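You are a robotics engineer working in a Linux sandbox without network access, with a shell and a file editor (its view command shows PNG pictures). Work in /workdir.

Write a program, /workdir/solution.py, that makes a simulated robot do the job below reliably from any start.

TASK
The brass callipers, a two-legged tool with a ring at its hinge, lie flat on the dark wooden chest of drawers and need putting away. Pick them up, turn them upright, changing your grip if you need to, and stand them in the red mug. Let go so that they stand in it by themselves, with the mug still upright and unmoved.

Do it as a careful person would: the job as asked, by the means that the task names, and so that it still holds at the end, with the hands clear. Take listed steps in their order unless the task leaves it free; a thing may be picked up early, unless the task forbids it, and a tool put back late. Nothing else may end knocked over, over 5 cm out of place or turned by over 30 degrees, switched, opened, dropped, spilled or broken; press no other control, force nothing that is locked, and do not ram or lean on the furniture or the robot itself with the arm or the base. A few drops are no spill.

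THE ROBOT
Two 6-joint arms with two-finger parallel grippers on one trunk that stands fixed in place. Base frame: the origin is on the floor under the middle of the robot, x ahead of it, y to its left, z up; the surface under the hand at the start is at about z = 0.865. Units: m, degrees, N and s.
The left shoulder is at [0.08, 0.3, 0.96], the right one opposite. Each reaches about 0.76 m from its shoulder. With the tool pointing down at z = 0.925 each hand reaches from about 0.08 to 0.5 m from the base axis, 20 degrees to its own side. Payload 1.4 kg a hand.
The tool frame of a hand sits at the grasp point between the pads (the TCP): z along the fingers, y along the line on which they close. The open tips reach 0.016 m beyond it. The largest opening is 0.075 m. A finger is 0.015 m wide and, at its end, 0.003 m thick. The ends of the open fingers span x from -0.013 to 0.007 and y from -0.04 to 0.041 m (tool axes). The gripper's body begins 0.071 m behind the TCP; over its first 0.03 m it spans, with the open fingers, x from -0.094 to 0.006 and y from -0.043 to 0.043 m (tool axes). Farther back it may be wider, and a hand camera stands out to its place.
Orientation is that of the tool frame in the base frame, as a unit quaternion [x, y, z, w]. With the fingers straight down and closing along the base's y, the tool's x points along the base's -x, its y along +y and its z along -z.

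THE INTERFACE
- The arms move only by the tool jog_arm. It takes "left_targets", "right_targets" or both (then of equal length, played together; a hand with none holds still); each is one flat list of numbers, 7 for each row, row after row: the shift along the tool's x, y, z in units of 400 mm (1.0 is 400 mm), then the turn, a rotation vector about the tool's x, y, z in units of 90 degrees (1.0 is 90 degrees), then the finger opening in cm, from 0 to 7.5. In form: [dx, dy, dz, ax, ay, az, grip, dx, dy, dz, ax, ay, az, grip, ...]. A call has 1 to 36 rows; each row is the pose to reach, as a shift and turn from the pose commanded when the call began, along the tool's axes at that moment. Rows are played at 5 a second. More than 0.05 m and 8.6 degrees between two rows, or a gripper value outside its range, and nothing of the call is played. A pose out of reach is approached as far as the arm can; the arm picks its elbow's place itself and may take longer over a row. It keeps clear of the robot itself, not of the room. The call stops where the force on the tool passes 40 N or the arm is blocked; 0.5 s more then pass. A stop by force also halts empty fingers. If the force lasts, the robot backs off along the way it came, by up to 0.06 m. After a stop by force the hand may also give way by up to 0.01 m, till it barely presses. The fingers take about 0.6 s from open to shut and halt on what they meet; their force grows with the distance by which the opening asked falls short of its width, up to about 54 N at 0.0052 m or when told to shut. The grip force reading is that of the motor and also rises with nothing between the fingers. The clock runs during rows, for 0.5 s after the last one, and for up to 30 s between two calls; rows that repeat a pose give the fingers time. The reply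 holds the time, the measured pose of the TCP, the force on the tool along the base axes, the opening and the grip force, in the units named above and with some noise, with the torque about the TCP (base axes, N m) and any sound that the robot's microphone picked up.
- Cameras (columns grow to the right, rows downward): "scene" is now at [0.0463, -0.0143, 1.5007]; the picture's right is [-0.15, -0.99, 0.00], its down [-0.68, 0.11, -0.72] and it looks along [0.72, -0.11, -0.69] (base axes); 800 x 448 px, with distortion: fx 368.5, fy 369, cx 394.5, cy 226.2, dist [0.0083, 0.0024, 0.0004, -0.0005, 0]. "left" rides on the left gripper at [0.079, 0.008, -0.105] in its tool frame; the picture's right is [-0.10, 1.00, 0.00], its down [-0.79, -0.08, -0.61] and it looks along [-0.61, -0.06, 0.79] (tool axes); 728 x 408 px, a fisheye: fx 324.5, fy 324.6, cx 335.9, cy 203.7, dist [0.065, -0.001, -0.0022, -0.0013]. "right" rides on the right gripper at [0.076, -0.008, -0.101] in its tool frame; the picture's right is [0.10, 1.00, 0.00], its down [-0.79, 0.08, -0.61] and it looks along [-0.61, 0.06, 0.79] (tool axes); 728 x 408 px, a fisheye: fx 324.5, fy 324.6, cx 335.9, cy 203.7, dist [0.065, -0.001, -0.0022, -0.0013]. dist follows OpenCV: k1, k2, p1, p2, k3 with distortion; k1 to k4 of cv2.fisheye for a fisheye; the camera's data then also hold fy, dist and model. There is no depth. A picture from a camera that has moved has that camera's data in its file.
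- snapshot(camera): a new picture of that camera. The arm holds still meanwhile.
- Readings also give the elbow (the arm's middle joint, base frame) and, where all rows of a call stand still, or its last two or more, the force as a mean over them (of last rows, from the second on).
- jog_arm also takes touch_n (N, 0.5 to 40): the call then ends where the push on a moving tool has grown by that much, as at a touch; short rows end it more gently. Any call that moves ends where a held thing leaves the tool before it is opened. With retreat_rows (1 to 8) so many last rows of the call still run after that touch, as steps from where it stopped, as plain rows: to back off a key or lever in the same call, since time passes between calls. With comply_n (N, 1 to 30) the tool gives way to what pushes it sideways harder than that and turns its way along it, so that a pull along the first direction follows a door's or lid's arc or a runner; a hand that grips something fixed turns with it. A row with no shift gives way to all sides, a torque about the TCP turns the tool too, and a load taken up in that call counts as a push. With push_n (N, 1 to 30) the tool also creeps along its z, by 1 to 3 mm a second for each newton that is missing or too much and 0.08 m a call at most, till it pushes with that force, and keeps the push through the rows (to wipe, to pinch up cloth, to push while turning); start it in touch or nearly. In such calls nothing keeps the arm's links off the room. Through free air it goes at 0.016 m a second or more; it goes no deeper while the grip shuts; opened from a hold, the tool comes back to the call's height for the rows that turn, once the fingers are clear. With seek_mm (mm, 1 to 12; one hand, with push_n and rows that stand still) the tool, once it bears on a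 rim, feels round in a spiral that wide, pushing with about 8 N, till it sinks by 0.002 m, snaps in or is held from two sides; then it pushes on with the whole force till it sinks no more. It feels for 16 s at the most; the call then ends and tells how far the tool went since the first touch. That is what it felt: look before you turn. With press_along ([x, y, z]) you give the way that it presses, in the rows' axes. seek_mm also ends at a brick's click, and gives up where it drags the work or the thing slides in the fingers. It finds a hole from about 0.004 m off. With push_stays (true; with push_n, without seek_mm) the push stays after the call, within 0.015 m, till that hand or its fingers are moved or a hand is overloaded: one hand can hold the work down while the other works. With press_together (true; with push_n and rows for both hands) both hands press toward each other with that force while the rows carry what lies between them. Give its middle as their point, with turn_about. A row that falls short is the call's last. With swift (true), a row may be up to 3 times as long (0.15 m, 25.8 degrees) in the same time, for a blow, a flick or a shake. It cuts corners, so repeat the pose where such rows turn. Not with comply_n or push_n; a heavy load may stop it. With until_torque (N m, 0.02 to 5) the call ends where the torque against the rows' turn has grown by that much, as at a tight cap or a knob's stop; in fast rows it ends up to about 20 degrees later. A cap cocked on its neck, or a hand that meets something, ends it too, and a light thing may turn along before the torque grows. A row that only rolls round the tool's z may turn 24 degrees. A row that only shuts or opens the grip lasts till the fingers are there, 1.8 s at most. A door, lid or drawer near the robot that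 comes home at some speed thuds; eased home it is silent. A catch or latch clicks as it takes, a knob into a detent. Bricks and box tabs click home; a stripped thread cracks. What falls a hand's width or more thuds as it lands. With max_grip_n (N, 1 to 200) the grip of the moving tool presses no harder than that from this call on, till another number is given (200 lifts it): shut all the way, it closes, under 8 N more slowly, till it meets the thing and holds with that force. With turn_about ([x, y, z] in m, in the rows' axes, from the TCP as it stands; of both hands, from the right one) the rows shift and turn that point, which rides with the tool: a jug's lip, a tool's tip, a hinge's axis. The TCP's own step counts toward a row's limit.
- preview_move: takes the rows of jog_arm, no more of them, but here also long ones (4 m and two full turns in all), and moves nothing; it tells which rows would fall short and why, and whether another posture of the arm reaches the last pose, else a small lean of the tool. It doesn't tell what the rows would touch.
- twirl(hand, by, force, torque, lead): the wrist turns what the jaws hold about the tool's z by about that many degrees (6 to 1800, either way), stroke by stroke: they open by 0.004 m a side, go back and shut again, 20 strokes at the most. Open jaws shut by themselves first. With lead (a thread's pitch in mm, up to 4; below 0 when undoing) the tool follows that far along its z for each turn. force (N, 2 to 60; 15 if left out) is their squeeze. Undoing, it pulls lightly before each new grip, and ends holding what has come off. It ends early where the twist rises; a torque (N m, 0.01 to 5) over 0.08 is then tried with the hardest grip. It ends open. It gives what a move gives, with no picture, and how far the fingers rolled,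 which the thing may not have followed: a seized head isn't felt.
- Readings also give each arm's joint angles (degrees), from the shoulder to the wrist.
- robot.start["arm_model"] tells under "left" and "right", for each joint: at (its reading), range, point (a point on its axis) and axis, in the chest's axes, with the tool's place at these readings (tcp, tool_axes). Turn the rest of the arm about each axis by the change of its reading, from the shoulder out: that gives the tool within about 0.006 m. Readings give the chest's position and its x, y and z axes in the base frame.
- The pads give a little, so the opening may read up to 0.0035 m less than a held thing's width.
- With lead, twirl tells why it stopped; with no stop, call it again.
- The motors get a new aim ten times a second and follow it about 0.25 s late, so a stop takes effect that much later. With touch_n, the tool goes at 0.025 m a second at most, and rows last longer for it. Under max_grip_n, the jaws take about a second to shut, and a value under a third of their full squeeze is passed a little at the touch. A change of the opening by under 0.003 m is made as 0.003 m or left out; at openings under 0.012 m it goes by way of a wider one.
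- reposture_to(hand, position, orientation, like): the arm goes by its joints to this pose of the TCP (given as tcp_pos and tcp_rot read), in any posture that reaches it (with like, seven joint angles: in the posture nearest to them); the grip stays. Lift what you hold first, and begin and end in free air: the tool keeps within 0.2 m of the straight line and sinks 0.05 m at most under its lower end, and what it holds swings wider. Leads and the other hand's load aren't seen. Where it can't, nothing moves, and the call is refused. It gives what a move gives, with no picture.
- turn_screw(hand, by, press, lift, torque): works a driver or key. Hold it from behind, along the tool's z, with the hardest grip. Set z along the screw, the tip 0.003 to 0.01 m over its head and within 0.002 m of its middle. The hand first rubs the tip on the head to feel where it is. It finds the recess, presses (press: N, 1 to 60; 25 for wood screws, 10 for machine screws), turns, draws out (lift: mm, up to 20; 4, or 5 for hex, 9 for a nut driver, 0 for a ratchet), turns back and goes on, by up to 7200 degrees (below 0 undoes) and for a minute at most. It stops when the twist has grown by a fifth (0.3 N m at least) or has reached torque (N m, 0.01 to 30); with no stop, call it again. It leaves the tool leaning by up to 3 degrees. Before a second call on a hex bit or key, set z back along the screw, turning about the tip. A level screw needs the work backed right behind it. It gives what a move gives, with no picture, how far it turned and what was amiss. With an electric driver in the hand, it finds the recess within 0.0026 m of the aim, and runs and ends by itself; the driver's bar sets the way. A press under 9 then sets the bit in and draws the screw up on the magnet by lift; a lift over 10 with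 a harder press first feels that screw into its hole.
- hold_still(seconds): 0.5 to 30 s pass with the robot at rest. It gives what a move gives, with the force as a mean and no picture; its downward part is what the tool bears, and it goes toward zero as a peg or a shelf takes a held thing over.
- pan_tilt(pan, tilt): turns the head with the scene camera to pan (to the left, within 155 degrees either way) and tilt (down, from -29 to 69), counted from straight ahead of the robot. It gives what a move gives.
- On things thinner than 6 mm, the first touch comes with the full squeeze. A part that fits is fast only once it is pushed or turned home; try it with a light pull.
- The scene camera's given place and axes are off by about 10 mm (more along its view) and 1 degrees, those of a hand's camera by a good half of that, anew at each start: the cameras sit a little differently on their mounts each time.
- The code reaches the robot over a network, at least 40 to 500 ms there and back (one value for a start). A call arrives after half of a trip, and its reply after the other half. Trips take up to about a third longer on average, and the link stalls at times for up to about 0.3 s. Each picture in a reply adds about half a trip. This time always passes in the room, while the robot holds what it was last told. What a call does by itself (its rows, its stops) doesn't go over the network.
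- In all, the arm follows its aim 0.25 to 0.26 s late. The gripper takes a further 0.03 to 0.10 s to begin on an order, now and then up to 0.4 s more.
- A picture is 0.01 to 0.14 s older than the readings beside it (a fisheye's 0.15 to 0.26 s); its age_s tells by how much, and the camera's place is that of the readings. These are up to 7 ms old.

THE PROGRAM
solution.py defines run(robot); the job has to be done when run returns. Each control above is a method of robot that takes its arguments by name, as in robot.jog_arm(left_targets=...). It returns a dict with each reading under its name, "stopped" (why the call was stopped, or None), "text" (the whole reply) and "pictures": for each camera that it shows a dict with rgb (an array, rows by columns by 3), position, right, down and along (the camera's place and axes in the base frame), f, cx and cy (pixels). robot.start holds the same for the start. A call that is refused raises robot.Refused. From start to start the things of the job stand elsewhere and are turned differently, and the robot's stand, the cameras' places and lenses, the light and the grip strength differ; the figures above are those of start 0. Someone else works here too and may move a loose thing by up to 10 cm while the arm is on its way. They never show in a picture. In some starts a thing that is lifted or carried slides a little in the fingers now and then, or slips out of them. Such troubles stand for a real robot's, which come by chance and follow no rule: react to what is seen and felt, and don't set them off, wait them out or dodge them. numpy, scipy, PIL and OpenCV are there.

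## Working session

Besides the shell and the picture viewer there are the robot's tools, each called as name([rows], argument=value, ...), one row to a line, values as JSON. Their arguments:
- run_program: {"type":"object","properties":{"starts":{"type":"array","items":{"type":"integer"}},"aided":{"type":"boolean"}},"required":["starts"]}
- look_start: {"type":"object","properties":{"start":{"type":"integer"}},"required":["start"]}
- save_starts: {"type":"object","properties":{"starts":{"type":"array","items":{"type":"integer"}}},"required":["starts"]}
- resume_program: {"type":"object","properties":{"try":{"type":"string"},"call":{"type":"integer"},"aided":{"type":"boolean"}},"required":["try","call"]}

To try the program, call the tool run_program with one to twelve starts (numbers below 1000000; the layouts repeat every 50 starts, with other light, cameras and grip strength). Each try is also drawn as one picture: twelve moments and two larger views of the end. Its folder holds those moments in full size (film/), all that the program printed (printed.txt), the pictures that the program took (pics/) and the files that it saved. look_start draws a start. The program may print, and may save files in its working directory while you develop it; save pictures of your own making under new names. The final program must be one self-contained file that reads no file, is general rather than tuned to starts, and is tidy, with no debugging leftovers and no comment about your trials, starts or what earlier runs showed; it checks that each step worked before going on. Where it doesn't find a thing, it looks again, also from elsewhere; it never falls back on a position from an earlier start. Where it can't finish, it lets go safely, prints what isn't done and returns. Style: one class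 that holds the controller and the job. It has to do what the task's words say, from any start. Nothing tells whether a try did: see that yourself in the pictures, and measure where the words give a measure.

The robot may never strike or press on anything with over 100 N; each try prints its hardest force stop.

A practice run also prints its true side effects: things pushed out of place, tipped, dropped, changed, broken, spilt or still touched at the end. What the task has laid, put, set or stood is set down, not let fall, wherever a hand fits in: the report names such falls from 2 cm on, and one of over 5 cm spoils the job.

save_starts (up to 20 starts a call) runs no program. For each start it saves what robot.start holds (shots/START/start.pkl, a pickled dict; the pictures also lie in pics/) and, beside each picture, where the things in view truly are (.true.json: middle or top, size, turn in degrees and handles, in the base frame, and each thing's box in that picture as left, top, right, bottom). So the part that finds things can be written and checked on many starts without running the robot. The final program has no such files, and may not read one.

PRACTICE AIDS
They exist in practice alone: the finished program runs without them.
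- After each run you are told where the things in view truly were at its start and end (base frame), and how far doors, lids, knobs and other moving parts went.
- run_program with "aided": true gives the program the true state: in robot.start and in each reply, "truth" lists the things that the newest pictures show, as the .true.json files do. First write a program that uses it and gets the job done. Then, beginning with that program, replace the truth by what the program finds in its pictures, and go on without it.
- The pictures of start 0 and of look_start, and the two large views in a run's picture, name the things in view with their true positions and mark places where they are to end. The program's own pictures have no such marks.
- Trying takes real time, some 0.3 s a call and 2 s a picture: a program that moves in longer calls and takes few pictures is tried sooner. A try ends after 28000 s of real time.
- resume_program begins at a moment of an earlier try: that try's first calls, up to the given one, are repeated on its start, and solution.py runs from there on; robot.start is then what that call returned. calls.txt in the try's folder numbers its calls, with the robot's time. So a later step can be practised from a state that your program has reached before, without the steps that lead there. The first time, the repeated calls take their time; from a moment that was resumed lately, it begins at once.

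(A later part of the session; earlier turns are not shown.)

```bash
        _log('#%d' % self.robot.n, 't%.0f' % r['time'], hand[0], np.round(g, 3).tolist(), 'err', np.round((p - g) * 1000, 1).tolist(), np.round(rotation_vector(R @ G.T), 1).tolist(), 'F', r[hand + '_wrist_force'], 'gap %.1f' % (1000 * self.gap(hand)), str(extra)[:200] if extra else '')
CallipersJob.move = _logged_move
def run(robot):
    t0 = time.process_time()
    try: CallipersJob(_Proxy(robot)).run()
    except Exception: _log(traceback.format_exc()); print(traceback.format_exc()[-600:])
    finally:
        _log('cpu', time.process_time() - t0); pickle.dump(_KEEP, open('keep.pkl', 'wb'))
E
cat > dev/build.sh <<'E'
#!/bin/bash
cd /workdir
if [ "$1" = final ]; then cat dev/src/a_head.py dev/src/b_job.py | grep -v '# DEV$' > solution.py
else cat dev/src/a_head.py dev/src/b_job.py dev/src/c_dev.py > solution.py; fi
python3 -m py_compile solution.py && wc -l solution.py
E
chmod +x dev/build.sh; dev/build.sh
cat > dev/p1.py <<'E'
# offline planner test on the saved start pictures
import sys,time,pickle,json,types
src=open('/workdir/dev/src/a_head.py').read()+open('/workdir/dev/src/b_job.py').read()
exec(src)
CallipersJob.log=staticmethod(lambda *a:None); CallipersJob.keep=staticmethod(lambda *a:None)
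for s in map(int,sys.argv[1:]) if len(sys.argv)>1 else range(30):
    st=pickle.load(open(f'/workdir/shots/{s}/start.pkl','rb'))
    j=CallipersJob(types.SimpleNamespace(start=st)); v=view_of(st['pictures']['scene']); m=colour_maps(v); t0=time.time()
    assert j.note_mug(v,m); j.edge=front_edge(v); h,y=j.find_lying(v,m); j.map_top(v,m,h,y)
    load = np.array([0, 0, 0.011]), orient(0, 0).T
    car=[k for k in SIDE if j.standing_pose(k,load) is not None]
    try:
        g,H,Y=j.plan_slide(car,h,y)
        print(s,car,float(j.hinge_tilt('right',h,y,16)),g,'from',h[:2].round(3),'pull',np.linalg.norm(H[3]-H[0]).round(2),'d',(H[-1]-h)[:2].round(3),'yaw %.0f'%Y[-1],'tilt',[float(j.hinge_tilt(k,H[-1],Y[-1],16)) for k in car],'tips in %.0f'%(1000*(carry(CALLIPERS_BALLS[:,:3],H[-1],turn('z',Y[-1]))[:,0].min()-j.edge)),'t %.1f'%(time.time()-t0))
    except Setback as e: print(s,car,e)
E
python3 dev/p1.py
```

```text
1029 solution.py
0 ['left', 'right'] inf ('right', -0.08, 0, 14) from [ 0.562 -0.021] pull 0.0 d [-0.105 -0.075] yaw 1 tilt [inf, 0.0] tips in 21 t 10.8
1 ['left', 'right'] inf ('right', -0.08, 0, 6) from [ 0.583 -0.127] pull 0.0 d [-0.09  -0.045] yaw -0 tilt [inf, 0.0] tips in 37 t 6.1
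2 ['left', 'right'] no way to bring the callipers within reach
3 ['left', 'right'] inf ('right', -0.08, 0, 26) from [ 0.666 -0.1  ] pull 0.0 d [-0.15 -0.03] yaw -61 tilt [inf, 2.0] tips in 14 t 1.9
4 ['left', 'right'] inf ('left', -0.08, 0, 38) from [ 0.651 -0.027] pull 0.0 d [-0.165 -0.03 ] yaw -60 tilt [inf, 0.0] tips in 7 t 2.9
5 ['left', 'right'] inf ('right', -0.08, 0, 18) from [ 0.613 -0.063] pull 0.0 d [-0.12  -0.045] yaw -41 tilt [inf, 0.0] tips in 25 t 15.5
6 ['left', 'right'] inf ('right', -0.08, 0, 14) from [ 0.598 -0.068] pull 0.0 d [-0.105 -0.075] yaw 0 tilt [inf, 2.0] tips in 19 t 4.1
7 ['left', 'right'] inf ('right', -0.08, 0, 30) from [ 0.637 -0.005] pull 0.0 d [-0.12  -0.075] yaw -0 tilt [inf, 12.0] tips in 19 t 8.6
8 ['left', 'right'] inf ('left', -0.08, 0, 30) from [ 0.629 -0.011] pull 0.0 d [-0.15 -0.03] yaw -60 tilt [inf, 0.0] tips in 26 t 6.0
9 ['left', 'right'] inf ('right', -0.08, 0, 30) from [ 0.669 -0.062] pull 0.06 d [-0.18  -0.045] yaw 89 tilt [inf, 0.0] tips in 49 t 4.3
10 ['left', 'right'] inf ('right', -0.08, 0, 26) from [ 0.623 -0.009] pull 0.0 d [-0.15  -0.045] yaw -49 tilt [inf, 0.0] tips in 7 t 14.0
11 ['left', 'right'] inf ('right', -0.08, 0, 30) from [ 0.674 -0.084] pull 0.0 d [-0.165 -0.045] yaw -61 tilt [inf, 0.0] tips in 5 t 5.4
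12 ['left', 'right'] inf ('right', -0.1, 0, 30) from [ 0.672 -0.066] pull 0.0 d [-0.135 -0.06 ] yaw 50 tilt [inf, 12.0] tips in 16 t 2.3
13 ['left', 'right'] inf ('right', -0.08, 0, 14) from [ 0.611 -0.113] pull 0.0 d [-0.105 -0.075] yaw -2 tilt [inf, 2.0] tips in 15 t 9.6
14 ['left', 'right'] inf ('right', -0.08, 0, 26) from [ 0.613 -0.016] pull 0.0 d [-0.12  -0.075] yaw 1 tilt [inf, 6.0] tips in 9 t 3.8
15 ['left', 'right'] inf ('right', -0.1, 0, 30) from [ 0.673 -0.023] pull 0.0 d [-0.195 -0.09 ] yaw 80 tilt [inf, 0.0] tips in 16 t 2.4
16 ['left', 'right'] inf ('right', -0.08, 0, 22) from [ 0.638 -0.074] pull 0.0 d [-0.12  -0.075] yaw -1 tilt [inf, 6.0] tips in 15 t 2.4
17 ['left', 'right'] inf ('right', -0.08, 0, 10) from [ 0.57 -0.06] pull 0.0 d [-0.09  -0.075] yaw -0 tilt [inf, 0.0] tips in 36 t 5.9
18 ['left', 'right'] no way to bring the callipers within reach
19 ['left', 'right'] inf ('right', -0.08, 0, 18) from [ 0.63  -0.118] pull 0.0 d [-0.12  -0.045] yaw -51 tilt [inf, 0.0] tips in 36 t 2.7
20 ['left', 'right'] inf ('right', -0.08, 0, 18) from [ 0.602 -0.063] pull 0.0 d [-0.105 -0.075] yaw -30 tilt [inf, 0.0] tips in 20 t 4.5
21 ['left', 'right'] inf ('left', -0.1, 0, 26) from [ 0.59  -0.012] pull 0.0 d [-0.105 -0.075] yaw 0 tilt [inf, 4.0] tips in 17 t 4.8
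22 ['left', 'right'] inf ('right', -0.08, 0, 30) from [ 0.654 -0.057] pull 0.0 d [-0.165 -0.045] yaw -60 tilt [inf, 0.0] tips in 1 t 2.7
23 ['left', 'right'] inf ('right', -0.08, 0, 22) from [ 0.618 -0.06 ] pull 0.0 d [-0.12  -0.045] yaw -50 tilt [inf, 0.0] tips in 32 t 4.0
24 ['left', 'right'] inf ('right', -0.08, 0, 18) from [ 0.614 -0.076] pull 0.0 d [-0.105 -0.075] yaw -1 tilt [inf, 4.0] tips in 18 t 6.9
25 ['left', 'right'] inf ('right', -0.08, 0, 30) from [ 0.664 -0.062] pull 0.0 d [-0.165 -0.045] yaw -60 tilt [inf, 0.0] tips in 9 t 4.5
26 ['left', 'right'] inf ('right', -0.08, 0, 14) from [ 0.595 -0.07 ] pull 0.0 d [-0.105 -0.06 ] yaw -30 tilt [inf, 0.0] tips in 15 t 4.4
27 ['left', 'right'] inf ('right', -0.08, 0, 14) from [ 0.598 -0.067] pull 0.0 d [-0.105 -0.075] yaw 0 tilt [inf, 2.0] tips in 15 t 5.4
28 ['left', 'right'] inf ('right', -0.08, 0, 6) from [ 0.55  -0.059] pull 0.0 d [-0.09 -0.03] yaw 0 tilt [inf, 0.0] tips in 33 t 5.1
29 ['left', 'right'] inf ('right', -0.08, 0, 30) from [ 0.67  -0.059] pull 0.03 d [-0.195 -0.03 ] yaw 80 tilt [inf, 0.0] tips in 15 t 1.7
```

run_program(starts=[0], aided=true)

```text
start 0: the program ran to its end; ended at 66 s after 40 calls; force stops 0; side effects: none; picture: runs/009_start0/film.png
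truly, at the start (base frame, m): brass map callipers middle [0.523, -0.02, 0.872], turned -90.0 degrees; red mug top [0.493, 0.105, 0.872], turned -166.0 degrees; magnifying glass middle [0.44, -0.22, 0.874], turned -90.0 degrees; wax tin middle [0.43, -0.42, 0.876], turned -90.0 degrees; plan chest paper drawer middle [0.478, -0.19, 0.754], slid to 0.0 (shut 0.0, open 0.344); mug middle [0.476, 0.101, 0.912], turned -166.0 degrees; book middle [0.552, 0.403, 0.9], turned -90.0 degrees; duster middle [0.43, -0.55, 0.88]; book middle [0.556, 0.432, 0.901], turned -90.0 degrees; polishing pad middle [0.58, -0.42, 0.88]; book middle [0.58, 0.463, 0.918], turned -90.0 degrees; book middle [0.562, 0.493, 0.911], turned -90.0 degrees; plan chest prints drawer middle [0.478, -0.19, 0.632], slid to 0.0 (shut 0.0, open 0.344); book middle [0.557, 0.547, 0.893], turned -90.0 degrees; book middle [0.585, 0.519, 0.914], turned -90.0 degrees; book middle [0.56, 0.573, 0.891], turned -90.0 degrees
truly, at the end (base frame, m): brass map callipers middle [0.432, -0.087, 0.87], turned -91.0 degrees; red mug top [0.493, 0.105, 0.872], turned -166.0 degrees; magnifying glass middle [0.44, -0.22, 0.874], turned -90.0 degrees; plan chest paper drawer middle [0.478, -0.19, 0.754], slid to 0.0 (shut 0.0, open 0.344); mug middle [0.476, 0.101, 0.912], turned -166.0 degrees; thread drawer middle [0.676, -0.169, 1.071], slid to 0.0 (shut 0.0, open 0.104); pressing felt middle [0.681, 0.098, 0.868], its own corners [[0.578, 0.232, 0.868], [0.574, -0.025, 0.868], [0.776, -0.032, 0.868], [0.781, 0.224, 0.868]], 100% lying open; plan chest prints drawer middle [0.478, -0.19, 0.632], slid to 0.0 (shut 0.0, open 0.344); thread packet middle [0.7, -0.169, 1.067], turned -97.0 degrees; book middle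 [0.552, 0.403, 0.9], turned -90.0 degrees; book middle [0.556, 0.432, 0.901], turned -90.0 degrees; wax tin middle [0.43, -0.42, 0.876], turned -90.0 degrees; wax drawer middle [0.676, -0.3, 1.071], slid to -0.0 (shut 0.0, open 0.104); corners drawer middle [0.676, -0.169, 1.162], slid to -0.0 (shut 0.0, open 0.104); book middle [0.562, 0.493, 0.911], turned -90.0 degrees; book middle [0.58, 0.463, 0.918], turned -90.0 degrees
truly, parts that move: plan chest paper drawer slides from 0 (shut) to 344 (open) mm: 0 at the start, 0 to 0 on the way, 0 at the end; plan chest prints drawer slides from 0 (shut) to 344 (open) mm: 0 at the start, 0 to 0 on the way, 0 at the end; thread drawer slides from 0 (shut) to 104 (open) mm: 0 at the start, 0 to 0 on the way, 0 at the end; corners drawer slides from 0 (shut) to 104 (open) mm: -0 at the start, -0 to -0 on the way, -0 at the end; wax drawer slides from 0 (shut) to 104 (open) mm: -0 at the start, -0 to -0 on the way, -0 at the end
Setback: the right arm fell short
Setback: the right arm fell short
Setback: the right arm fell short
Setback: the right arm fell short
Setback: the right arm fell short
Not done: the callipers do not stand in the mug.
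```

```bash
cd /workdir && cut -c1-330 runs/009_start0/log.txt | head -48
```

```text
#1 t1 l (0.306, 0.298, 0.935) err (-2.100, -0.700, -2.800) (0.000, 0.600, -0.200) F (-1.400, 0.200, -2.900) gap 74.9 
#2 t2 l (0.250, 0.360, 0.990) err (2.800, -0.300, 0.900) (0.500, -0.100, -0.100) F (3.500, -0.500, 2.900) gap 74.9 
#3 t4 r (0.307, -0.303, 0.934) err (-1.400, -0.200, -3.600) (-0.100, 0.700, -0.000) F (0.800, 0.100, -3.100) gap 74.9 
#4 t5 r (0.250, -0.360, 0.990) err (3.700, -0.800, 1.500) (-0.700, -0.200, 0.000) F (1.300, 2.000, 1.400) gap 74.9 
#5 pan_tilt {'pan': 0, 'tilt': 55}
#6 snap scene ((0.523, -0.020, 0.872), -90.000, 88) (0.493, 0.105, 0.872)
mug 0.900 [0.4906, 0.1082, 0.865] (0.653, 1.000)
lying 0.620 [0.5638, -0.0175, 0.87] 0.659 1.000
plan 1.285 (right, -0.080, 0, 14) [[0.5638, -0.0175, 0.87], [0.5638, -0.0175, 0.87], [0.4588, -0.0925, 0.87]] [0.6591, 0.6591] edge 0.306
#7 t23 r (0.463, -0.019, 0.960) err (0.200, -1.100, 3.400) (0.300, -0.100, 0.400) F (-9.800, -9.500, -4.800) gap 70.0 
#8 snap scene ((0.523, -0.020, 0.872), -90.000, 88) (0.493, 0.105, 0.872)
mug 0.890 [0.4906, 0.1082, 0.865] (0.640, 1.000)
#9 snap right ((0.523, -0.020, 0.872), -90.000, 88) (0.493, 0.105, 0.872)
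mount [-9.2, -3.7, 16.6]mm
inspect 0.810 [0.5668, -0.0183, 0.8713] [-0.1, -2.9, -0.4] 0.956
agree [3.0, -0.2, -0.0]mm 0.417
#10 t26 r (0.482, -0.019, 0.895) err (-0.200, 2.100, 6.800) (0.300, -0.900, -0.200) F (-8.500, -3.600, -0.700) gap 70.0 
#11 t27 r (0.482, -0.019, 0.895) err (0.000, -0.700, -2.800) (-0.300, 0.400, 0.300) F (-3.400, -0.700, 0.800) gap 70.0 
#12 t28 r (0.482, -0.019, 0.895) err (0.100, -0.600, -2.600) (-0.300, 0.400, 0.200) F (-0.100, 0.000, 0.800) gap 70.0 
#13 t29 r (0.482, -0.019, 0.895) err (-0.300, -0.200, -3.700) (-0.200, 0.500, -0.000) F (2.600, 3.100, 1.100) gap 70.0 
#14 t31 r (0.482, -0.019, 0.873) err (-0.800, -0.500, 10.900) (0.100, 0.100, -0.000) F (6.200, 5.100, 6.300) gap 70.0 
#15 t32 r (0.482, -0.019, 0.868) err (-0.900, -0.500, 15.800) (0.200, -0.200, -0.100) F (6.300, 5.400, 6.800) gap 70.0 
#16 t33 r (0.482, -0.019, 0.878) err (-1.100, -0.500, 5.300) (0.200, -0.200, 0.000) F (-3.800, -2.600, 0.000) gap 70.0 
#17 t35 r (0.482, -0.019, 0.878) err (0.400, -0.400, 5.100) (0.400, -0.400, 0.000) F (-5.100, -2.300, 0.900) gap 45.1 
#18 t39 r (0.378, -0.094, 0.878) err (10.000, 9.100, 5.400) (1.600, -2.400, 0.100) F (7.000, 5.100, 1.900) gap 45.1 
#19 t41 r (0.378, -0.094, 0.882) err (9.800, 10.700, 1.700) (2.100, -2.400, 0.200) F (3.400, 4.400, 2.700) gap 60.9 
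#20 t42 r (0.378, -0.094, 0.907) err (-3.400, 1.000, -12.500) (-0.200, 0.900, 0.100) F (1.200, 1.400, -2.800) gap 61.2 
#21 t43 r (0.378, -0.094, 0.957) err (-1.900, 0.400, -11.900) (-0.000, 0.800, -0.000) F (-1.300, 0.600, -2.800) gap 61.2 
#22 t45 r (0.250, -0.360, 0.990) err (1.300, -0.100, -4.000) (-0.200, -0.400, -0.600) F (3.500, 0.500, 1.500) gap 61.2 
#23 snap scene ((0.429, -0.086, 0.870), -87.000, 90) (0.493, 0.105, 0.872)
mug 0.910 [0.4936, 0.1077, 0.865] (0.639, 1.000)
lying 0.640 [0.4699, -0.0834, 0.87] 3.247 1.000
#24 t49 r (0.374, -0.089, 0.931) err (-0.100, -2.600, -4.000) (0.200, -0.400, -0.000) F (-8.200, -6.700, -2.100) gap 46.2 
#25 snap scene ((0.429, -0.086, 0.870), -87.000, 90) (0.493, 0.105, 0.872)
mug 0.900 [0.4937, 0.1079, 0.865] (0.667, 1.000)
#26 snap right ((0.429, -0.086, 0.870), -87.000, 90) (0.493, 0.105, 0.872)
inspect 0.750 [0.467, -0.0821, 0.867] [-0.0982, 0.8131, 0.0361] 0.977
agree [-2.9, 1.4, -0.0]mm 0.036
#27 t51 r (0.467, -0.082, 0.895) err (-0.300, 0.900, -1.400) (0.300, -0.600, -0.200) F (-11.700, -5.900, -2.000) gap 46.2 
#28 snap right ((0.429, -0.086, 0.870), -87.000, 90) (0.493, 0.105, 0.872)
follow 0.820 [0.4642, -0.084, 0.8673] [-2.8, -1.9, 0.2]mm [-0.2918, -0.1463, -0.2965] 0.562
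#29 t53 r (0.464, -0.085, 0.895) err (-2.000, 0.800, -13.000) (-0.300, 0.800, -0.200) F (4.700, 3.700, 0.000) gap 46.2 
#30 t54 r (0.464, -0.085, 0.873) err (-2.200, 0.800, 8.100) (0.300, -0.300, -0.200) F (2.600, 2.100, 4.800) gap 46.2 
#31 t55 r (0.464, -0.085, 0.868) err (-2.300, 0.800, 13.000) (0.400, -0.800, -0.200) F (8.300, 4.700, 8.900) gap 46.2 
#32 t56 r (0.464, -0.085, 0.876) err (-2.400, 0.700, 5.100) (0.400, -0.600, -0.200) F (-6.400, -2.200, 1.600) gap 46.2 
#33 snap right ((0.429, -0.086, 0.870), -87.000, 90) (0.493, 0.105, 0.872)
follow 0.800 [0.4626, -0.0838, 0.8699] [-1.6, 0.2, -0.3]mm [-0.4906, -0.2635, 0.1215] 0.569
miss [-0.0, 0.2, 0.3]mm
```

```bash
cd /workdir; ls; ls dev dev/src; wc -l dev/src/*; cat dev/build.sh
```

```text
__pycache__
dev
pics
runs
shots
solution.py
start0
dev:
build.sh
cam.py
e1.py
e2.py
e3.py
e4.py
e5.py
kin.py
lib.py
m0.png
m1.png
m2.png
mont.py
p1.py
src
summ.py
t1.py
t2.py
t3.py
t4.py
t5.py
v1.py
v2.py
v3.py
v4.py
v5.py
v6.py
v7.py
v8.py
z.png
z2.png

dev/src:
a_head.py
b_job.py
c_dev.py
  362 dev/src/a_head.py
  625 dev/src/b_job.py
   42 dev/src/c_dev.py
 1029 total
#!/bin/bash
cd /workdir
if [ "$1" = final ]; then cat dev/src/a_head.py dev/src/b_job.py | grep -v '# DEV$' > solution.py
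else cat dev/src/a_head.py dev/src/b_job.py dev/src/c_dev.py > solution.py; fi
python3 -m py_compile solution.py && wc -l solution.py
```

```bash
cd /workdir; cat dev/src/b_job.py
```

```text
# ----------------------------------------------------------------------------------------- job

PINCH = np.array([0.0, 0.0, 0.016])     # the middle between the fingertips, in the tool frame
LEG_GRIPS = (-0.08, -0.10)              # places along the callipers where the legs are taken
HINGE_OPENING, LEG_OPENING = 0.046, 0.070
LOOK_HEIGHT = 0.05
MAP_XS, MAP_YS = np.arange(0.2, 0.95, 0.003), np.arange(-0.75, 0.45, 0.003)


class Setback(Exception):
    """A step did not work; the job goes on from a fresh look."""


def between(start, end, step, swing):
    """Evenly spaced poses after start up to end, at most step (m) and swing (degrees) apart."""
    shift, spin = end[0] - start[0], rotation_vector(end[1] @ start[1].T)
    count = int(max(1, np.ceil(np.linalg.norm(shift) / step), np.ceil(np.linalg.norm(spin) / swing)))
    return [(start[0] + shift * part, rotation(spin * part) @ start[1])
            for part in np.arange(1, count + 1) / count]


def along_path(start, path, step=0.02, swing=5):
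    poses = []
    for first, second in zip([start, *path], path):
        poses += between(first, second, step, swing)
    return np.array([pos for pos, _ in poses]), np.array([rot for _, rot in poses])


def grip_pose(hinge, yaw, along, facing, tilt, height=0.0):
    """Tool poses with the fingertips at a height over a place along the lying callipers."""
    rot = orient(yaw + facing, tilt)
    return hinge + along * turn('z', yaw)[..., 0] + (height - 0.005) * UP - rot @ PINCH, rot


class CallipersJob:
    """The controller and the job."""

    def __init__(self, robot):
        self.robot = robot
        self.readings = robot.start
        self.aim = {hand: self.pose(hand) for hand in SIDE}
        self.opening = {hand: 0.075 for hand in SIDE}
        self.mount = {}                   # by hand: where its camera shows the tool, tool axes
        self.scene_shift = np.zeros(3)    # brings the scene camera's places to the arm's
        self.mug = None
        self.columns = None               # mug and handle as upright cylinders (x, y, radius, top)
        self.edge = None
        self.clutter = None
        self.pale = None

    # ----------------------------------------------------------------------------------- motion

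    def pose(self, hand):
        return (np.array(self.readings[hand + '_tcp_pos']),
                Rotation.from_quat(self.readings[hand + '_tcp_rot']).as_matrix())

    def gap(self, hand):
        return self.readings[hand + '_finger_gap']

    def move(self, hand, path, step=0.035, swing=7, rest=0, **options):
        """Go through the poses of path in straight lines; a stop on the way is a setback."""
        poses = list(zip(*along_path(self.aim[hand], path, step, swing)))
        poses += poses[-1:] * rest
        while poses:
            batch, poses = poses[:36], poses[36:]
            origin, axes = self.aim[hand]
            rows = [np.r_[(pos - origin) @ axes / 0.4, rotation_vector(axes.T @ rot) / 90,
                          self.opening[hand] * 100] for pos, rot in batch]
            self.readings = self.robot.jog_arm(**{hand + '_targets': np.ravel(rows).tolist()},
                                               **options)
            self.aim[hand] = batch[-1]
            if self.readings['stopped'] or 'out of reach' in self.readings['text']:
                self.aim[hand] = self.pose(hand)
                raise Setback(self.readings['stopped'] or f'the {hand} arm fell short')

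    def shift(self, hand, by, **options):
        pos, rot = self.aim[hand]
        self.move(hand, [(pos + by, rot)], **options)

    def settle(self, hand, within=0.002, rounds=3):
        """Make up for what the soft joints leave between the aim and the tool."""
        goal = self.aim[hand]
        for _ in range(rounds):
            pos, rot = self.pose(hand)
            miss = np.linalg.norm(goal[0] - pos)
            if miss > 0.04:
                self.aim[hand] = pos, rot
                raise Setback(f'the {hand} arm did not get to its aim')
            if miss < within and np.linalg.norm(rotation_vector(goal[1] @ rot.T)) < 1.5:
                return
            self.aim[hand] = pos + 0.15 * (goal[0] - pos), rot
            self.move(hand, [goal], rest=1)

    def set_opening(self, hand, opening, **options):
        self.opening[hand] = opening
        self.move(hand, [self.aim[hand]], rest=2, **options)

    def room(self, pos, rot, balls):
        """The least distance between the mug and a body's balls, for each of its poses."""
        centres = carry(balls[:, :3], pos, rot)[..., None, :]
        beside = np.linalg.norm(centres[..., :2] - self.columns[:, :2], axis=-1) - self.columns[:, 2]
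        above = centres[..., 2] - self.columns[:, 3]
        return (np.hypot(np.maximum(beside, 0), np.maximum(above, 0)) - balls[:, 3:]).min((-1, -2))

    def travel(self, hand, goal, load=None):
        """Go to a pose by the first of a few routes that is within reach and clear of the mug."""
        start = self.aim[hand]
        balls = hand_balls(self.opening[hand])
        if load is not None:
            balls = np.vstack([balls, np.c_[carry(CALLIPERS_BALLS[:, :3], *load),
                                            CALLIPERS_BALLS[:, 3]]])

        def lifted(pose, up, back):
            inward = unit((np.array([0.06, 0.3 * SIDE[hand], 0]) - pose[0]) * [1, 1, 0])
            return pose[0] + up * UP + back * inward, pose[1]

        detours = [(0.05, 0.02), (0.02, 0.07), (0.10, 0.05), (0.07, 0.12), (0.15, 0.10)]
        routes = [[goal]]
        for detour in detours:
            first, last = lifted(start, *detour), lifted(goal, *detour)
            routes += [[first, goal], [last, goal], [first, last, goal]]
        ratings = []
        for route in routes:
            pos, rot = along_path(start, route)
            rating = -1.0
            if joint_margin(hand, pos, rot).min() >= min(1, joint_margin(hand, *start)):
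                rating = 0.0
                if self.columns is not None:
                    ends = min(0.035, self.room(*start, balls), self.room(*goal, balls))
                    rating = min(0.0, self.room(pos, rot, balls).min() - ends + 0.002)
            ratings.append(rating)
        if max(ratings) < -0.015:
            raise Setback(f'no clear way for the {hand} hand')
        self.move(hand, routes[int(np.argmax(ratings))])

    def park(self, hand, out=0.0):
        """Take an empty hand up and then back beside the trunk, out of the head's view."""
        pos, rot = self.aim[hand]
        home = np.array([0.25, (0.36 + out) * SIDE[hand], 0.99]), orient(0, 15)
        if np.linalg.norm(pos - home[0]) < 0.01:
            return
        if pos[2] < TOP + LOOK_HEIGHT:
            inward = unit((home[0] - pos) * [1, 1, 0]) * (joint_margin(hand, pos + 0.05 * UP, rot) < 2)
            self.move(hand, [(pos + 0.02 * UP, rot), (pos + 0.05 * UP + 0.025 * inward, rot)])
        self.travel(hand, home)
        self.settle(hand, 0.008, 1)

    # ---------------------------------------------------------------------------------- looking

    def look(self, camera):
        """A new picture, with the camera's place put right as far as it is known, and its maps."""
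        view = view_of(self.robot.snapshot(camera=camera)['pictures'][camera])
        maps = colour_maps(view)
        if camera == 'scene':
            view['pos'] += self.scene_shift
        elif camera in self.mount:
            view['pos'] -= self.pose(camera)[1] @ self.mount[camera]
        return view, maps

    def find_mug(self, view, maps, near=None, loose=False):
        """The mug's place as this picture shows it, or None; loose for a roughly placed camera."""
        window = ((0.28, 0.85), (-0.6, 0.4)) if near is None else near[:2, None] + [-0.07, 0.07]
        score, place = search_mug(view, maps, *window)
        if score < 0.4:
            return None
        layers = [(maps['red'], MUG_WALL), (maps['white'], MUG_RIM)]
        spread = [0.02, 0.02, 0.015, 3, 3, 0.01] if loose else [0.015, 0.015, 0.001, 0.5, 0.5, 0.01]
        place, axes, shares = fit_outline(view, layers, place, np.eye(3), spread,
                                          (10, 7, 5, 3, 2) if loose else (5, 3, 2))
        self.log('mug', round(score, 2), place, shares)  # DEV
        return place + MUG_HEIGHT * (axes[:, 2] - UP) if min(shares) > 0.3 else None

    def note_mug(self, view, maps):
        """Bring the mug's place up to date from a scene picture; tells whether it was seen."""
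        place = self.find_mug(view, maps)
        if place is None:
            return False
        if self.mug is None or np.linalg.norm(place - self.mug) > 0.008:
            ways = turn('z', handle_headings(view, maps['red'], place))[:, :2, 0]
            self.columns = np.array([[*place[:2], MUG_RADIUS, TOP + MUG_HEIGHT]] + [
                [*(place[:2] + way * out), 0.013, TOP + 0.087] for way in ways for out in (0.05, 0.065)])
        self.mug = place
        return True

    def find_lying(self, view, maps):
        """The hinge's place and the heading of the lying callipers in a scene picture, or None."""
        score, hinge, yaw = search_callipers(view, maps['brass'], (self.edge - 0.01, self.edge + 0.5),
                                             (-0.68, 0.36), np.arange(-180, 180, 3))
        if score < 0.15:
            return None
        hinge, axes, (share,) = fit_outline(view, [(maps['brass'], CALLIPERS)], hinge, turn('z', yaw),
                                            [0.01, 0.01, 0.001, 0.5, 0.5, 5], (3, 2, 2))
        self.log('lying', round(score, 2), hinge, heading(axes[:, 0]), share)  # DEV
        return (np.r_[hinge[:2], LYING_HEIGHT], heading(axes[:, 0])) if share > 0.5 else None

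    def stands_in_mug(self, view, maps):
        """Whether a scene picture shows the callipers' hinge end sticking out of the mug."""
        ways = [(way, lean, spin, back) for way in range(0, 360, 8) for lean in range(0, 36, 3)
                for spin in (-30, 0, 30, 90) for back in (-0.01, 0, 0.01, 0.02)]
        way, lean, spin, back = np.array(ways).T
        rot = turn('z', way) @ turn('y', lean - 90) @ turn('x', spin)
        pos = self.mug + MUG_FLOOR * UP - back[:, None] * turn('z', way)[..., 0] - rot @ TIPS
        scores = match_callipers(view, maps['brass'], pos, rot, shown=0.04)
        self.log('standing', scores.max(), ways[scores.argmax()])  # DEV
        return scores.max() > 0.4

    def map_top(self, view, maps, hinge, yaw):
        """Map how far each place on the top is from other things, and where it is pale."""
        grid = plane_grid(MAP_XS, MAP_YS, TOP)
        pixels = project(view, grid)
        own = carry(CALLIPERS_BALLS[:, :3], hinge, turn('z', yaw))
        apart = np.linalg.norm(grid[..., None, :] - own, axis=-1) - CALLIPERS_BALLS[:, 3]
        other = (apart.min(-1) > 0.018) & (grid[..., 0] > self.edge + 0.02)
        taken = (cv2.GaussianBlur(sample(maps['clutter'], pixels, 1), (0, 0), 0.8) > 0.5) & other
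        self.clutter = ndimage.distance_transform_edt(~taken) * 0.003
        self.pale = ((sample(maps['white'], pixels) > 0.3) & other).astype(float)
        self.keep('map', (taken, self.pale, self.edge, hinge, yaw, self.columns))  # DEV

    def on_map(self, layer, points):
        return sample(layer, (points[..., 1::-1] - [MAP_YS[0], MAP_XS[0]]) / 0.003)

    def survey(self):
        """Look over the top with both hands aside: the lying callipers, or None if they stand."""
        for pan, tilt, out in ((0, 55, 0), (20, 48, 0.08), (-25, 60, 0.08), (0, 42, 0.14)):
            for hand in SIDE:
                self.park(hand, out)
            if abs(np.subtract(self.readings['head pan, tilt'], (pan, tilt))).max() > 1.5:
                self.readings = self.robot.pan_tilt(pan=pan, tilt=tilt)
            view, maps = self.look('scene')
            if not self.note_mug(view, maps):
                continue
            self.edge = front_edge(view)
            lying = self.find_lying(view, maps)
            if lying is not None:
                self.map_top(view, maps, *lying)
                return lying
            if self.stands_in_mug(view, maps):
                return None
        raise Setback('the mug or the callipers are not to be seen')

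    def inspect(self, hand, hinge, yaw, leeway):
        """The pose of the lying callipers as the hand's own camera shows it."""
        view, maps = self.look(hand)
        if hand not in self.mount:
            pos, rot = self.pose(hand)
            offset = finger_offset(view, maps['finger'], pos, rot, self.gap(hand))
            if offset is None:
                raise Setback('the hand camera does not show the fingers clearly')
            self.mount[hand] = offset @ rot
            view['pos'] -= offset
            self.log('mount', self.mount[hand])  # DEV
        score, place, turned = search_callipers(
            view, maps['brass'], *(hinge[:2, None] + [-leeway, leeway]), yaw + np.arange(-16, 17, 2))
        if score > 0.2:
            place, axes, (share,) = fit_outline(
                view, [(maps['brass'], CALLIPERS)], place, turn('z', turned),
                [0.02, 0.02, 0.012, 3, 3, 5], (12, 10, 7, 5, 3, 2))
            self.log('inspect', round(score, 2), place, rotation_vector(axes @ turn('z', -yaw)), share)  # DEV
            if share > 0.55:
                return place, axes
        raise Setback('the callipers are not where they were seen')

    def follow(self, hand, hinge, axes):
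        """Their pose from close by, where only the hinge end shows."""
        view, maps = self.look(hand)
        shifts = plane_grid(np.arange(-0.016, 0.0161, 0.002), np.arange(-0.016, 0.0161, 0.002), 0)
        places = hinge + shifts.reshape(-1, 3)
        scores = match_callipers(view, maps['brass'], places, axes, shown=0.05)
        place, found, (share,) = fit_outline(view, [(maps['brass'], CALLIPERS)], places[scores.argmax()],
                                             axes, [0.01, 0.01, 0.002, 1, 1, 3], (12, 9, 6, 4, 2))
        self.log('follow', round(scores.max(), 2), place, place - hinge, rotation_vector(found @ axes.T), share)  # DEV
        if share < 0.22:
            raise Setback('the callipers are not where they were seen')
        return place, found

    # --------------------------------------------------------------------------------- planning

    def grip_fits(self, hand, hinge, yaw, along, facing, tilt, opening, room=0.015):
        """Whether the hand can come down on callipers in these poses with this grip."""
        pos, rot = grip_pose(hinge, yaw, along, facing, tilt)
        balls = hand_balls(opening)
        return ((joint_margin(hand, pos, rot) > 4) & (joint_margin(hand, pos + 0.02 * UP, rot) > 1)
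                & (self.room(pos, rot, balls) > room))

    def hinge_tilt(self, hand, hinge, yaw, most):
        """The least tilt at which the hand can take the hinge; infinite where there is none."""
        tilts = np.full(np.shape(yaw), np.inf)
< truncated lines 290-338 >
...plan[1:]

    def sliding_grips(self, hinge, yaw):
        """The grips (hand, along, facing, tilt) with which the callipers can be slid from here."""
        for hand in SIDE:
            for facing in (0, 180):
                for along in (*LEG_GRIPS, 0.0):
                    opening = LEG_OPENING if along else HINGE_OPENING
                    tilts = [tilt for tilt in range(6, 39 if along else 23, 4) if self.grip_fits(
                        hand, hinge, yaw, along, facing, tilt, opening, 0.006)]
                    for tilt in tilts[:2]:
                        yield hand, along, facing, tilt

    @staticmethod
    def slide_ways(hinge, yaw, goals, yaws, grip, pull):
        """Poses of the callipers on ways that begin with a straight pull toward the hand."""
        back = -pull * turn('z', yaw + grip[2])[:, 0]
        part = np.r_[np.zeros(3), np.linspace(0, 1, 13)]
        pulled = np.r_[0, 1 / 3, 2 / 3, np.ones(13)][:, None]
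        hinges = hinge + pulled * back + part[:, None] * (goals - hinge - back)[:, None]
        return hinges, yaw + part * (yaws - yaw)[:, None]

    def slide_costs(self, hinges, yaws, grip):
        """What speaks against each way of sliding; infinite for one that cannot be gone."""
        hand, along, facing, tilt = grip
        pos, rot = grip_pose(hinges, yaws, along, facing, tilt)
        balls = hand_balls(LEG_OPENING - 0.01 if along else HINGE_OPENING)
        axes = turn('z', yaws)
        fingertips = carry(balls[:2, :3], pos, rot)
        points = np.concatenate([carry(CALLIPERS_BALLS[:, :3], hinges, axes), fingertips], -2)
        free = self.on_map(self.clutter, points) - np.r_[CALLIPERS_BALLS[:, 3], balls[:2, 3]]
        room = np.minimum(self.room(pos, rot, balls), self.room(hinges, axes, CALLIPERS_BALLS))
        crowding = np.maximum(0, np.minimum(free[:, :1], 0.016) - free).max((1, 2))
        nearness = np.maximum(0, np.minimum(room[:, :1], 0.03) - room).max(1)
        overhang = np.maximum(0, self.edge + 0.015 - fingertips[..., 0]).max((1, 2))
        balance = (hinges + axes @ BALANCE)[..., 0] - self.edge
        possible = ((joint_margin(hand, pos, rot).min(1) > 3) & (room.min(1) > 0.005)
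                    & (crowding < 0.018) & (overhang < 0.03)
                    & (balance.min(1) >= np.minimum(balance[:, 0], 0.04)))
        cost = (crowding / 0.008 + nearness / 0.012 + overhang / 0.015 + tilt / 40
                + np.maximum(0, 0.02 - room[:, 0]) / 0.01 + 0.3 * (along != LEG_GRIPS[0])
                + self.on_map(self.pale, points).mean((1, 2)))
        return np.where(possible, cost, np.inf)

    # --------------------------------------------------------------------------------- handling

    def approach(self, hand, hinge, yaw, facing, tilt, opening):
        """Bring the open hand to where its camera shows all of the callipers, and look."""
        self.opening[hand] = opening
        poses = [grip_pose(hinge, yaw, -0.035 + back * np.cos(np.radians(facing)), facing,
                           tilt + more, LOOK_HEIGHT + up)
                 for up in (0, 0.03, 0.06) for back in (-0.06, -0.08, -0.04) for more in (0, 6, 12, -8)]
        poses = [pose for pose in poses if joint_margin(hand, *pose) > 3]
        if not poses:
            raise Setback('no place from which the hand can look at the callipers')
        self.travel(hand, max(poses, key=lambda pose: min(0.03, self.room(*pose, hand_balls(opening)))))
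        self.settle(hand, 0.006, 1)
        mug = self.mug
        self.note_mug(*self.look('scene'))
        if np.linalg.norm(self.mug - mug) > 0.015:
            raise Setback('the mug has been moved')
        return self.inspect(hand, hinge, yaw, 0.06)

    def touch_down(self, hand):
        """Lower the fingertips from a little above the top till they rest on it."""
        self.shift(hand, -0.022 * UP, step=0.008)
        for _ in range(4):
            height = self.pose(hand)[0][2]
            self.shift(hand, -0.005 * UP, rest=1)
            if height - self.pose(hand)[0][2] < 0.0015:
                self.shift(hand, min(0, self.aim[hand][0][2] - height + 0.005) * -UP)
                return
        raise Setback('the fingertips did not meet the top')

    def come_down(self, hand, place, axes, along, facing, tilt):
        """Set the open fingers on the top astride the callipers; gives their pose in the tool."""
        for _ in range(3):
            local_pos, local_rot = grip_pose(np.zeros(3), 0, along, facing, tilt, 0.017)
            lean = rotation_vector(axes @ turn('z', -heading(axes[:, 0])))
            level = rotation(np.clip(lean, -3, 3)) @ turn('z', heading(axes[:, 0]))
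            rot = level @ local_rot
            if joint_margin(hand, place + level @ local_pos, rot) < 2:
                level = turn('z', heading(axes[:, 0]))
                rot = level @ local_rot
            self.travel(hand, (place + level @ local_pos, rot))
            self.settle(hand)
            if along:
                self.touch_down(hand)
                return None
            place, axes = self.follow(hand, place, axes)
            self.shift(hand, (place + level @ local_pos - self.pose(hand)[0]) * [1, 1, 0])
            self.touch_down(hand)
            pos, rot = self.pose(hand)
            place[2] = (pos + rot @ PINCH)[2] + 0.005
            place, axes = self.follow(hand, place, axes)
            miss = (place - 0.005 * axes[:, 2] - pos) @ rot - PINCH
            self.log('miss', miss)  # DEV
            if abs(miss[0]) < 0.004 and abs(miss[1]) < 0.006:
                return (place - pos) @ rot * [1, 0, 1], rot.T @ axes
            self.shift(hand, 0.02 * UP)
        raise Setback('the fingers did not come to the hinge')

    def let_go(self, hand, opening):
        """Open on the top without pressing on it, and rise clear of the callipers."""
        self.aim[hand] = self.aim[hand][0] + 0.004 * UP, self.aim[hand][1]
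        self.set_opening(hand, opening)
        self.shift(hand, 0.025 * UP, step=0.015)

    def slide(self, carriers, hinge, yaw):
        """Draw the callipers over the top to where their hinge can be taken from above."""
        (hand, along, facing, tilt), hinges, yaws = self.plan_slide(carriers, hinge, yaw)
        place, axes = self.approach(hand, hinge, yaw, facing, tilt,
                                    LEG_OPENING if along else HINGE_OPENING)
        offset = self.agree(hinge, yaw, place, axes, along)
        self.come_down(hand, place, axes, along, facing, tilt)
        self.set_opening(hand, 0, max_grip_n=25)
        width = self.gap(hand)
        if not (0.03 < width < 0.058 if along else 0.016 < width < 0.026):
            raise Setback('the fingers did not close on the callipers')
        pos, rot = grip_pose(hinges + offset, yaws, along, facing, tilt)
        start, tool = self.aim[hand]
        fade = np.linspace(1, 0, len(pos))[:, None]
        pos += (start - pos[0]) * np.c_[fade, fade, np.ones_like(fade)]
        self.move(hand, list(zip(pos, rot @ rot[0].T @ tool))[1:], step=0.015, swing=5)
        if abs(self.gap(hand) - width) > 0.012:
            raise Setback('the callipers slipped while being drawn nearer')
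        self.let_go(hand, width + 0.016)

    def agree(self, hinge, yaw, place, axes, along):
        """Check the hand's sight of the callipers against the head's, and bring the two together."""
        middle = np.array([along, 0, 0])
        seen = place + axes @ middle
        offset = (seen - hinge - turn('z', yaw) @ middle) * [1, 1, 0]
        turned = abs(wrap(heading(axes[:, 0]) - yaw))
        self.log('agree', offset, turned)  # DEV
        if np.linalg.norm(offset) > 0.04 or turned > 9:
            raise Setback('the callipers have been moved')
        self.scene_shift += offset
        self.mug = self.mug + offset
        self.columns[:, :2] += offset[:2]
        return offset

    def pick_up(self, hand, hinge, yaw, tilt):
        """Take the hinge and lift the callipers off the top; gives their pose in the tool."""
        place, axes = self.approach(hand, hinge, yaw, 0, tilt, HINGE_OPENING)
        self.agree(hinge, yaw, place, axes, 0)
        tilts = [t for t in range(0, 21, 2) if self.grip_fits(
            hand, place, heading(axes[:, 0]), 0, 0, t, HINGE_OPENING, 0.005)]
        if not tilts:
            raise Setback('the hinge is out of reach')
        load = self.come_down(hand, place, axes, 0, 0, tilts[0])
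        self.set_opening(hand, 0, max_grip_n=200)
        if not 0.016 < self.gap(hand) < 0.026:
            raise Setback('the fingers did not close on the hinge')
        pos, rot = self.aim[hand]
        self.move(hand, [(pos + 0.02 * UP, rot), (pos + 0.045 * UP, rot @ turn('y', 8))], step=0.01)
        self.check_hold(hand)
        return load

    def check_hold(self, hand):
        if self.gap(hand) < 0.004:
            raise Setback('the callipers slipped out of the fingers')

    def watch_mug(self, hand):
        """Point the free hand's camera at the mug's mouth from a little above."""
        rim = self.mug + MUG_HEIGHT * UP
        poses = []
        for way in (20, 30, 10, 40, 50, 0):
            for distance in (0.32, 0.28, 0.37):
                rot = orient(-way * SIDE[hand], 38)
                eye = rim + distance * orient(-way * SIDE[hand], 60)[:, 2] * -1
                poses.append((eye - rot @ [0.079, 0, -0.105], rot))
        for pos, rot in poses:
            if joint_margin(hand, pos, rot) > 8 and (SIDE[hand] * pos[1] > 0.12):
                self.opening[hand] = 0.075
                self.travel(hand, (pos, rot))
                return True
        return False

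    def sight_tips(self, hand, load, cameras):
        """Where the held callipers' tips are from the middle of the mug's mouth, and their axes."""
        tool_pos, tool_rot = self.pose(hand)
        rim = self.mug + MUG_HEIGHT * UP
        expected = tool_pos + tool_rot @ load[0], tool_rot @ load[1]
        guess = expected[0] + expected[1] @ TIPS - rim
        weight, total, found = np.eye(3) / 0.03 ** 2, guess / 0.03 ** 2, None
        for camera in cameras:
            view, maps = self.look(camera)
            if camera == 'scene':
                mug = self.mug
                if not self.note_mug(view, maps):
                    continue
                if np.linalg.norm(self.mug - mug) > 0.015:
                    return None
                mug = self.mug
            else:
                mug = self.find_mug(view, maps, self.mug, loose=True)
                if mug is None:
                    continue
            hinge = expected[0] + mug + MUG_HEIGHT * UP - rim
            span = np.arange(-0.033, 0.0331, 0.003)
            ray = unit(hinge + expected[1] @ TIPS - view['pos'])
            aside = unit(np.cross(ray, UP))
            shifts = (span[:, None, None] * aside + span[:, None] * np.cross(ray, aside)).reshape(-1, 3)
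            pivots = np.array([expected[1] @ turn('y', p) @ turn('z', r)
                               for p in (-16, -8, 0, 8, 16) for r in (-5, 0, 5)])
            pos = np.tile(hinge + shifts, (len(pivots), 1))
            rot = np.repeat(pivots, len(shifts), 0)
            scores = match_callipers(view, maps['brass'], pos, rot)
            best = scores.argmax()
            pos, rot, (share,) = fit_outline(view, [(maps['brass'], CALLIPERS)], pos[best], rot[best],
                                             [0.008] * 3 + [4] * 3, (4, 3, 2, 2))
            tips = pos + rot @ TIPS - mug - MUG_HEIGHT * UP
            self.log('tips', camera, round(scores[best], 2), tips, 'guess', guess, rotation_vector(rot @ expected[1].T), share)  # DEV
            self.keep('fit', (camera, view['pos'], pos, rot, mug))  # DEV
            if share > 0.35:
                sure = (np.eye(3) - np.outer(ray, ray)) / 0.0015 ** 2 + np.outer(ray, ray) / 0.03 ** 2
                weight, total = weight + sure, total + sure @ tips
                found = rot if found is None else found
        if found is None:
            raise Setback('the callipers are not to be seen over the mug')
        return np.linalg.solve(weight, total), found

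    def stand(self, hand, load):
        """Turn the callipers upright, lower them to the mug's floor and leave them there."""
        pose = self.standing_pose(hand, load)
        if pose is None:
            raise Setback('the mug is out of reach')
        self.travel(hand, (pose[0] + 0.05 * UP, pose[1]), load)
        self.check_hold(hand)
        self.settle(hand, 0.004, 2)
        cameras = ['scene'] + [OTHER[hand]] * self.watch_mug(OTHER[hand])
        for height in (0.02, 0.012, 0.012, 0.012):
            tips, axes = self.sight_tips(hand, load, cameras)
            pos, rot = self.pose(hand)
            local = tips @ turn('z', heading(rot[:, 2]))
            self.log('aim', tips, local)  # DEV
            if abs(local[0]) < 0.005 and abs(local[1]) < 0.002 and tips[2] < 0.025:
                break
            self.move(hand, [(pos - tips + height * UP + (self.aim[hand][0] - pos) * 0, self.aim[hand][1])])
            self.settle(hand)
        goal = pos - tips * [0, 0, 1] - (MUG_HEIGHT - MUG_FLOOR) * UP
        self.move(hand, [(goal + 0.06 * UP, self.aim[hand][1])], step=0.01)
        self.settle(hand)
        self.look('scene'); self.look('left')  # DEV
        self.move(hand, [(goal + 0.012 * UP, self.aim[hand][1])], step=0.01)
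        self.settle(hand, 0.003, 1)
        self.shift(hand, -0.018 * UP, step=0.005, rest=1)
        self.look('scene'); self.look('left')  # DEV
        self.check_hold(hand)
        self.set_opening(hand, 0.05)
        self.look('left')  # DEV
        self.shift(hand, -0.08 * self.aim[hand][1][:, 2] + 0.005 * UP, step=0.015)

    def attempt(self):
        """Look, then do the next thing that is needed; tells whether the job is done."""
        lying = self.survey()
        if lying is None:
            return True
        hinge, yaw = lying
        load = np.array([0, 0, 0.011]), orient(0, 0).T
        carriers = [hand for hand in SIDE if self.standing_pose(hand, load) is not None]
        if not carriers:
            raise Setback('the mug is out of reach')
        tilt, hand = min((float(self.hinge_tilt(hand, hinge, yaw, 16)), hand) for hand in carriers)
        if np.isfinite(tilt):
            self.stand(hand, self.pick_up(hand, hinge, yaw, tilt))
        else:
            self.slide(carriers, hinge, yaw)
        return False

    def run(self):
        for _ in range(6):
            try:
                if self.attempt():
                    print('The callipers stand in the mug.')
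                    return
            except Setback as setback:
                print('Setback:', setback)
                self.log('SETBACK', setback)  # DEV
                for hand in SIDE:
                    if self.opening[hand] == 0:
                        self.set_opening(hand, 0.06)
        print('Not done: the callipers do not stand in the mug.')


def run(robot):
    CallipersJob(robot).run()
```

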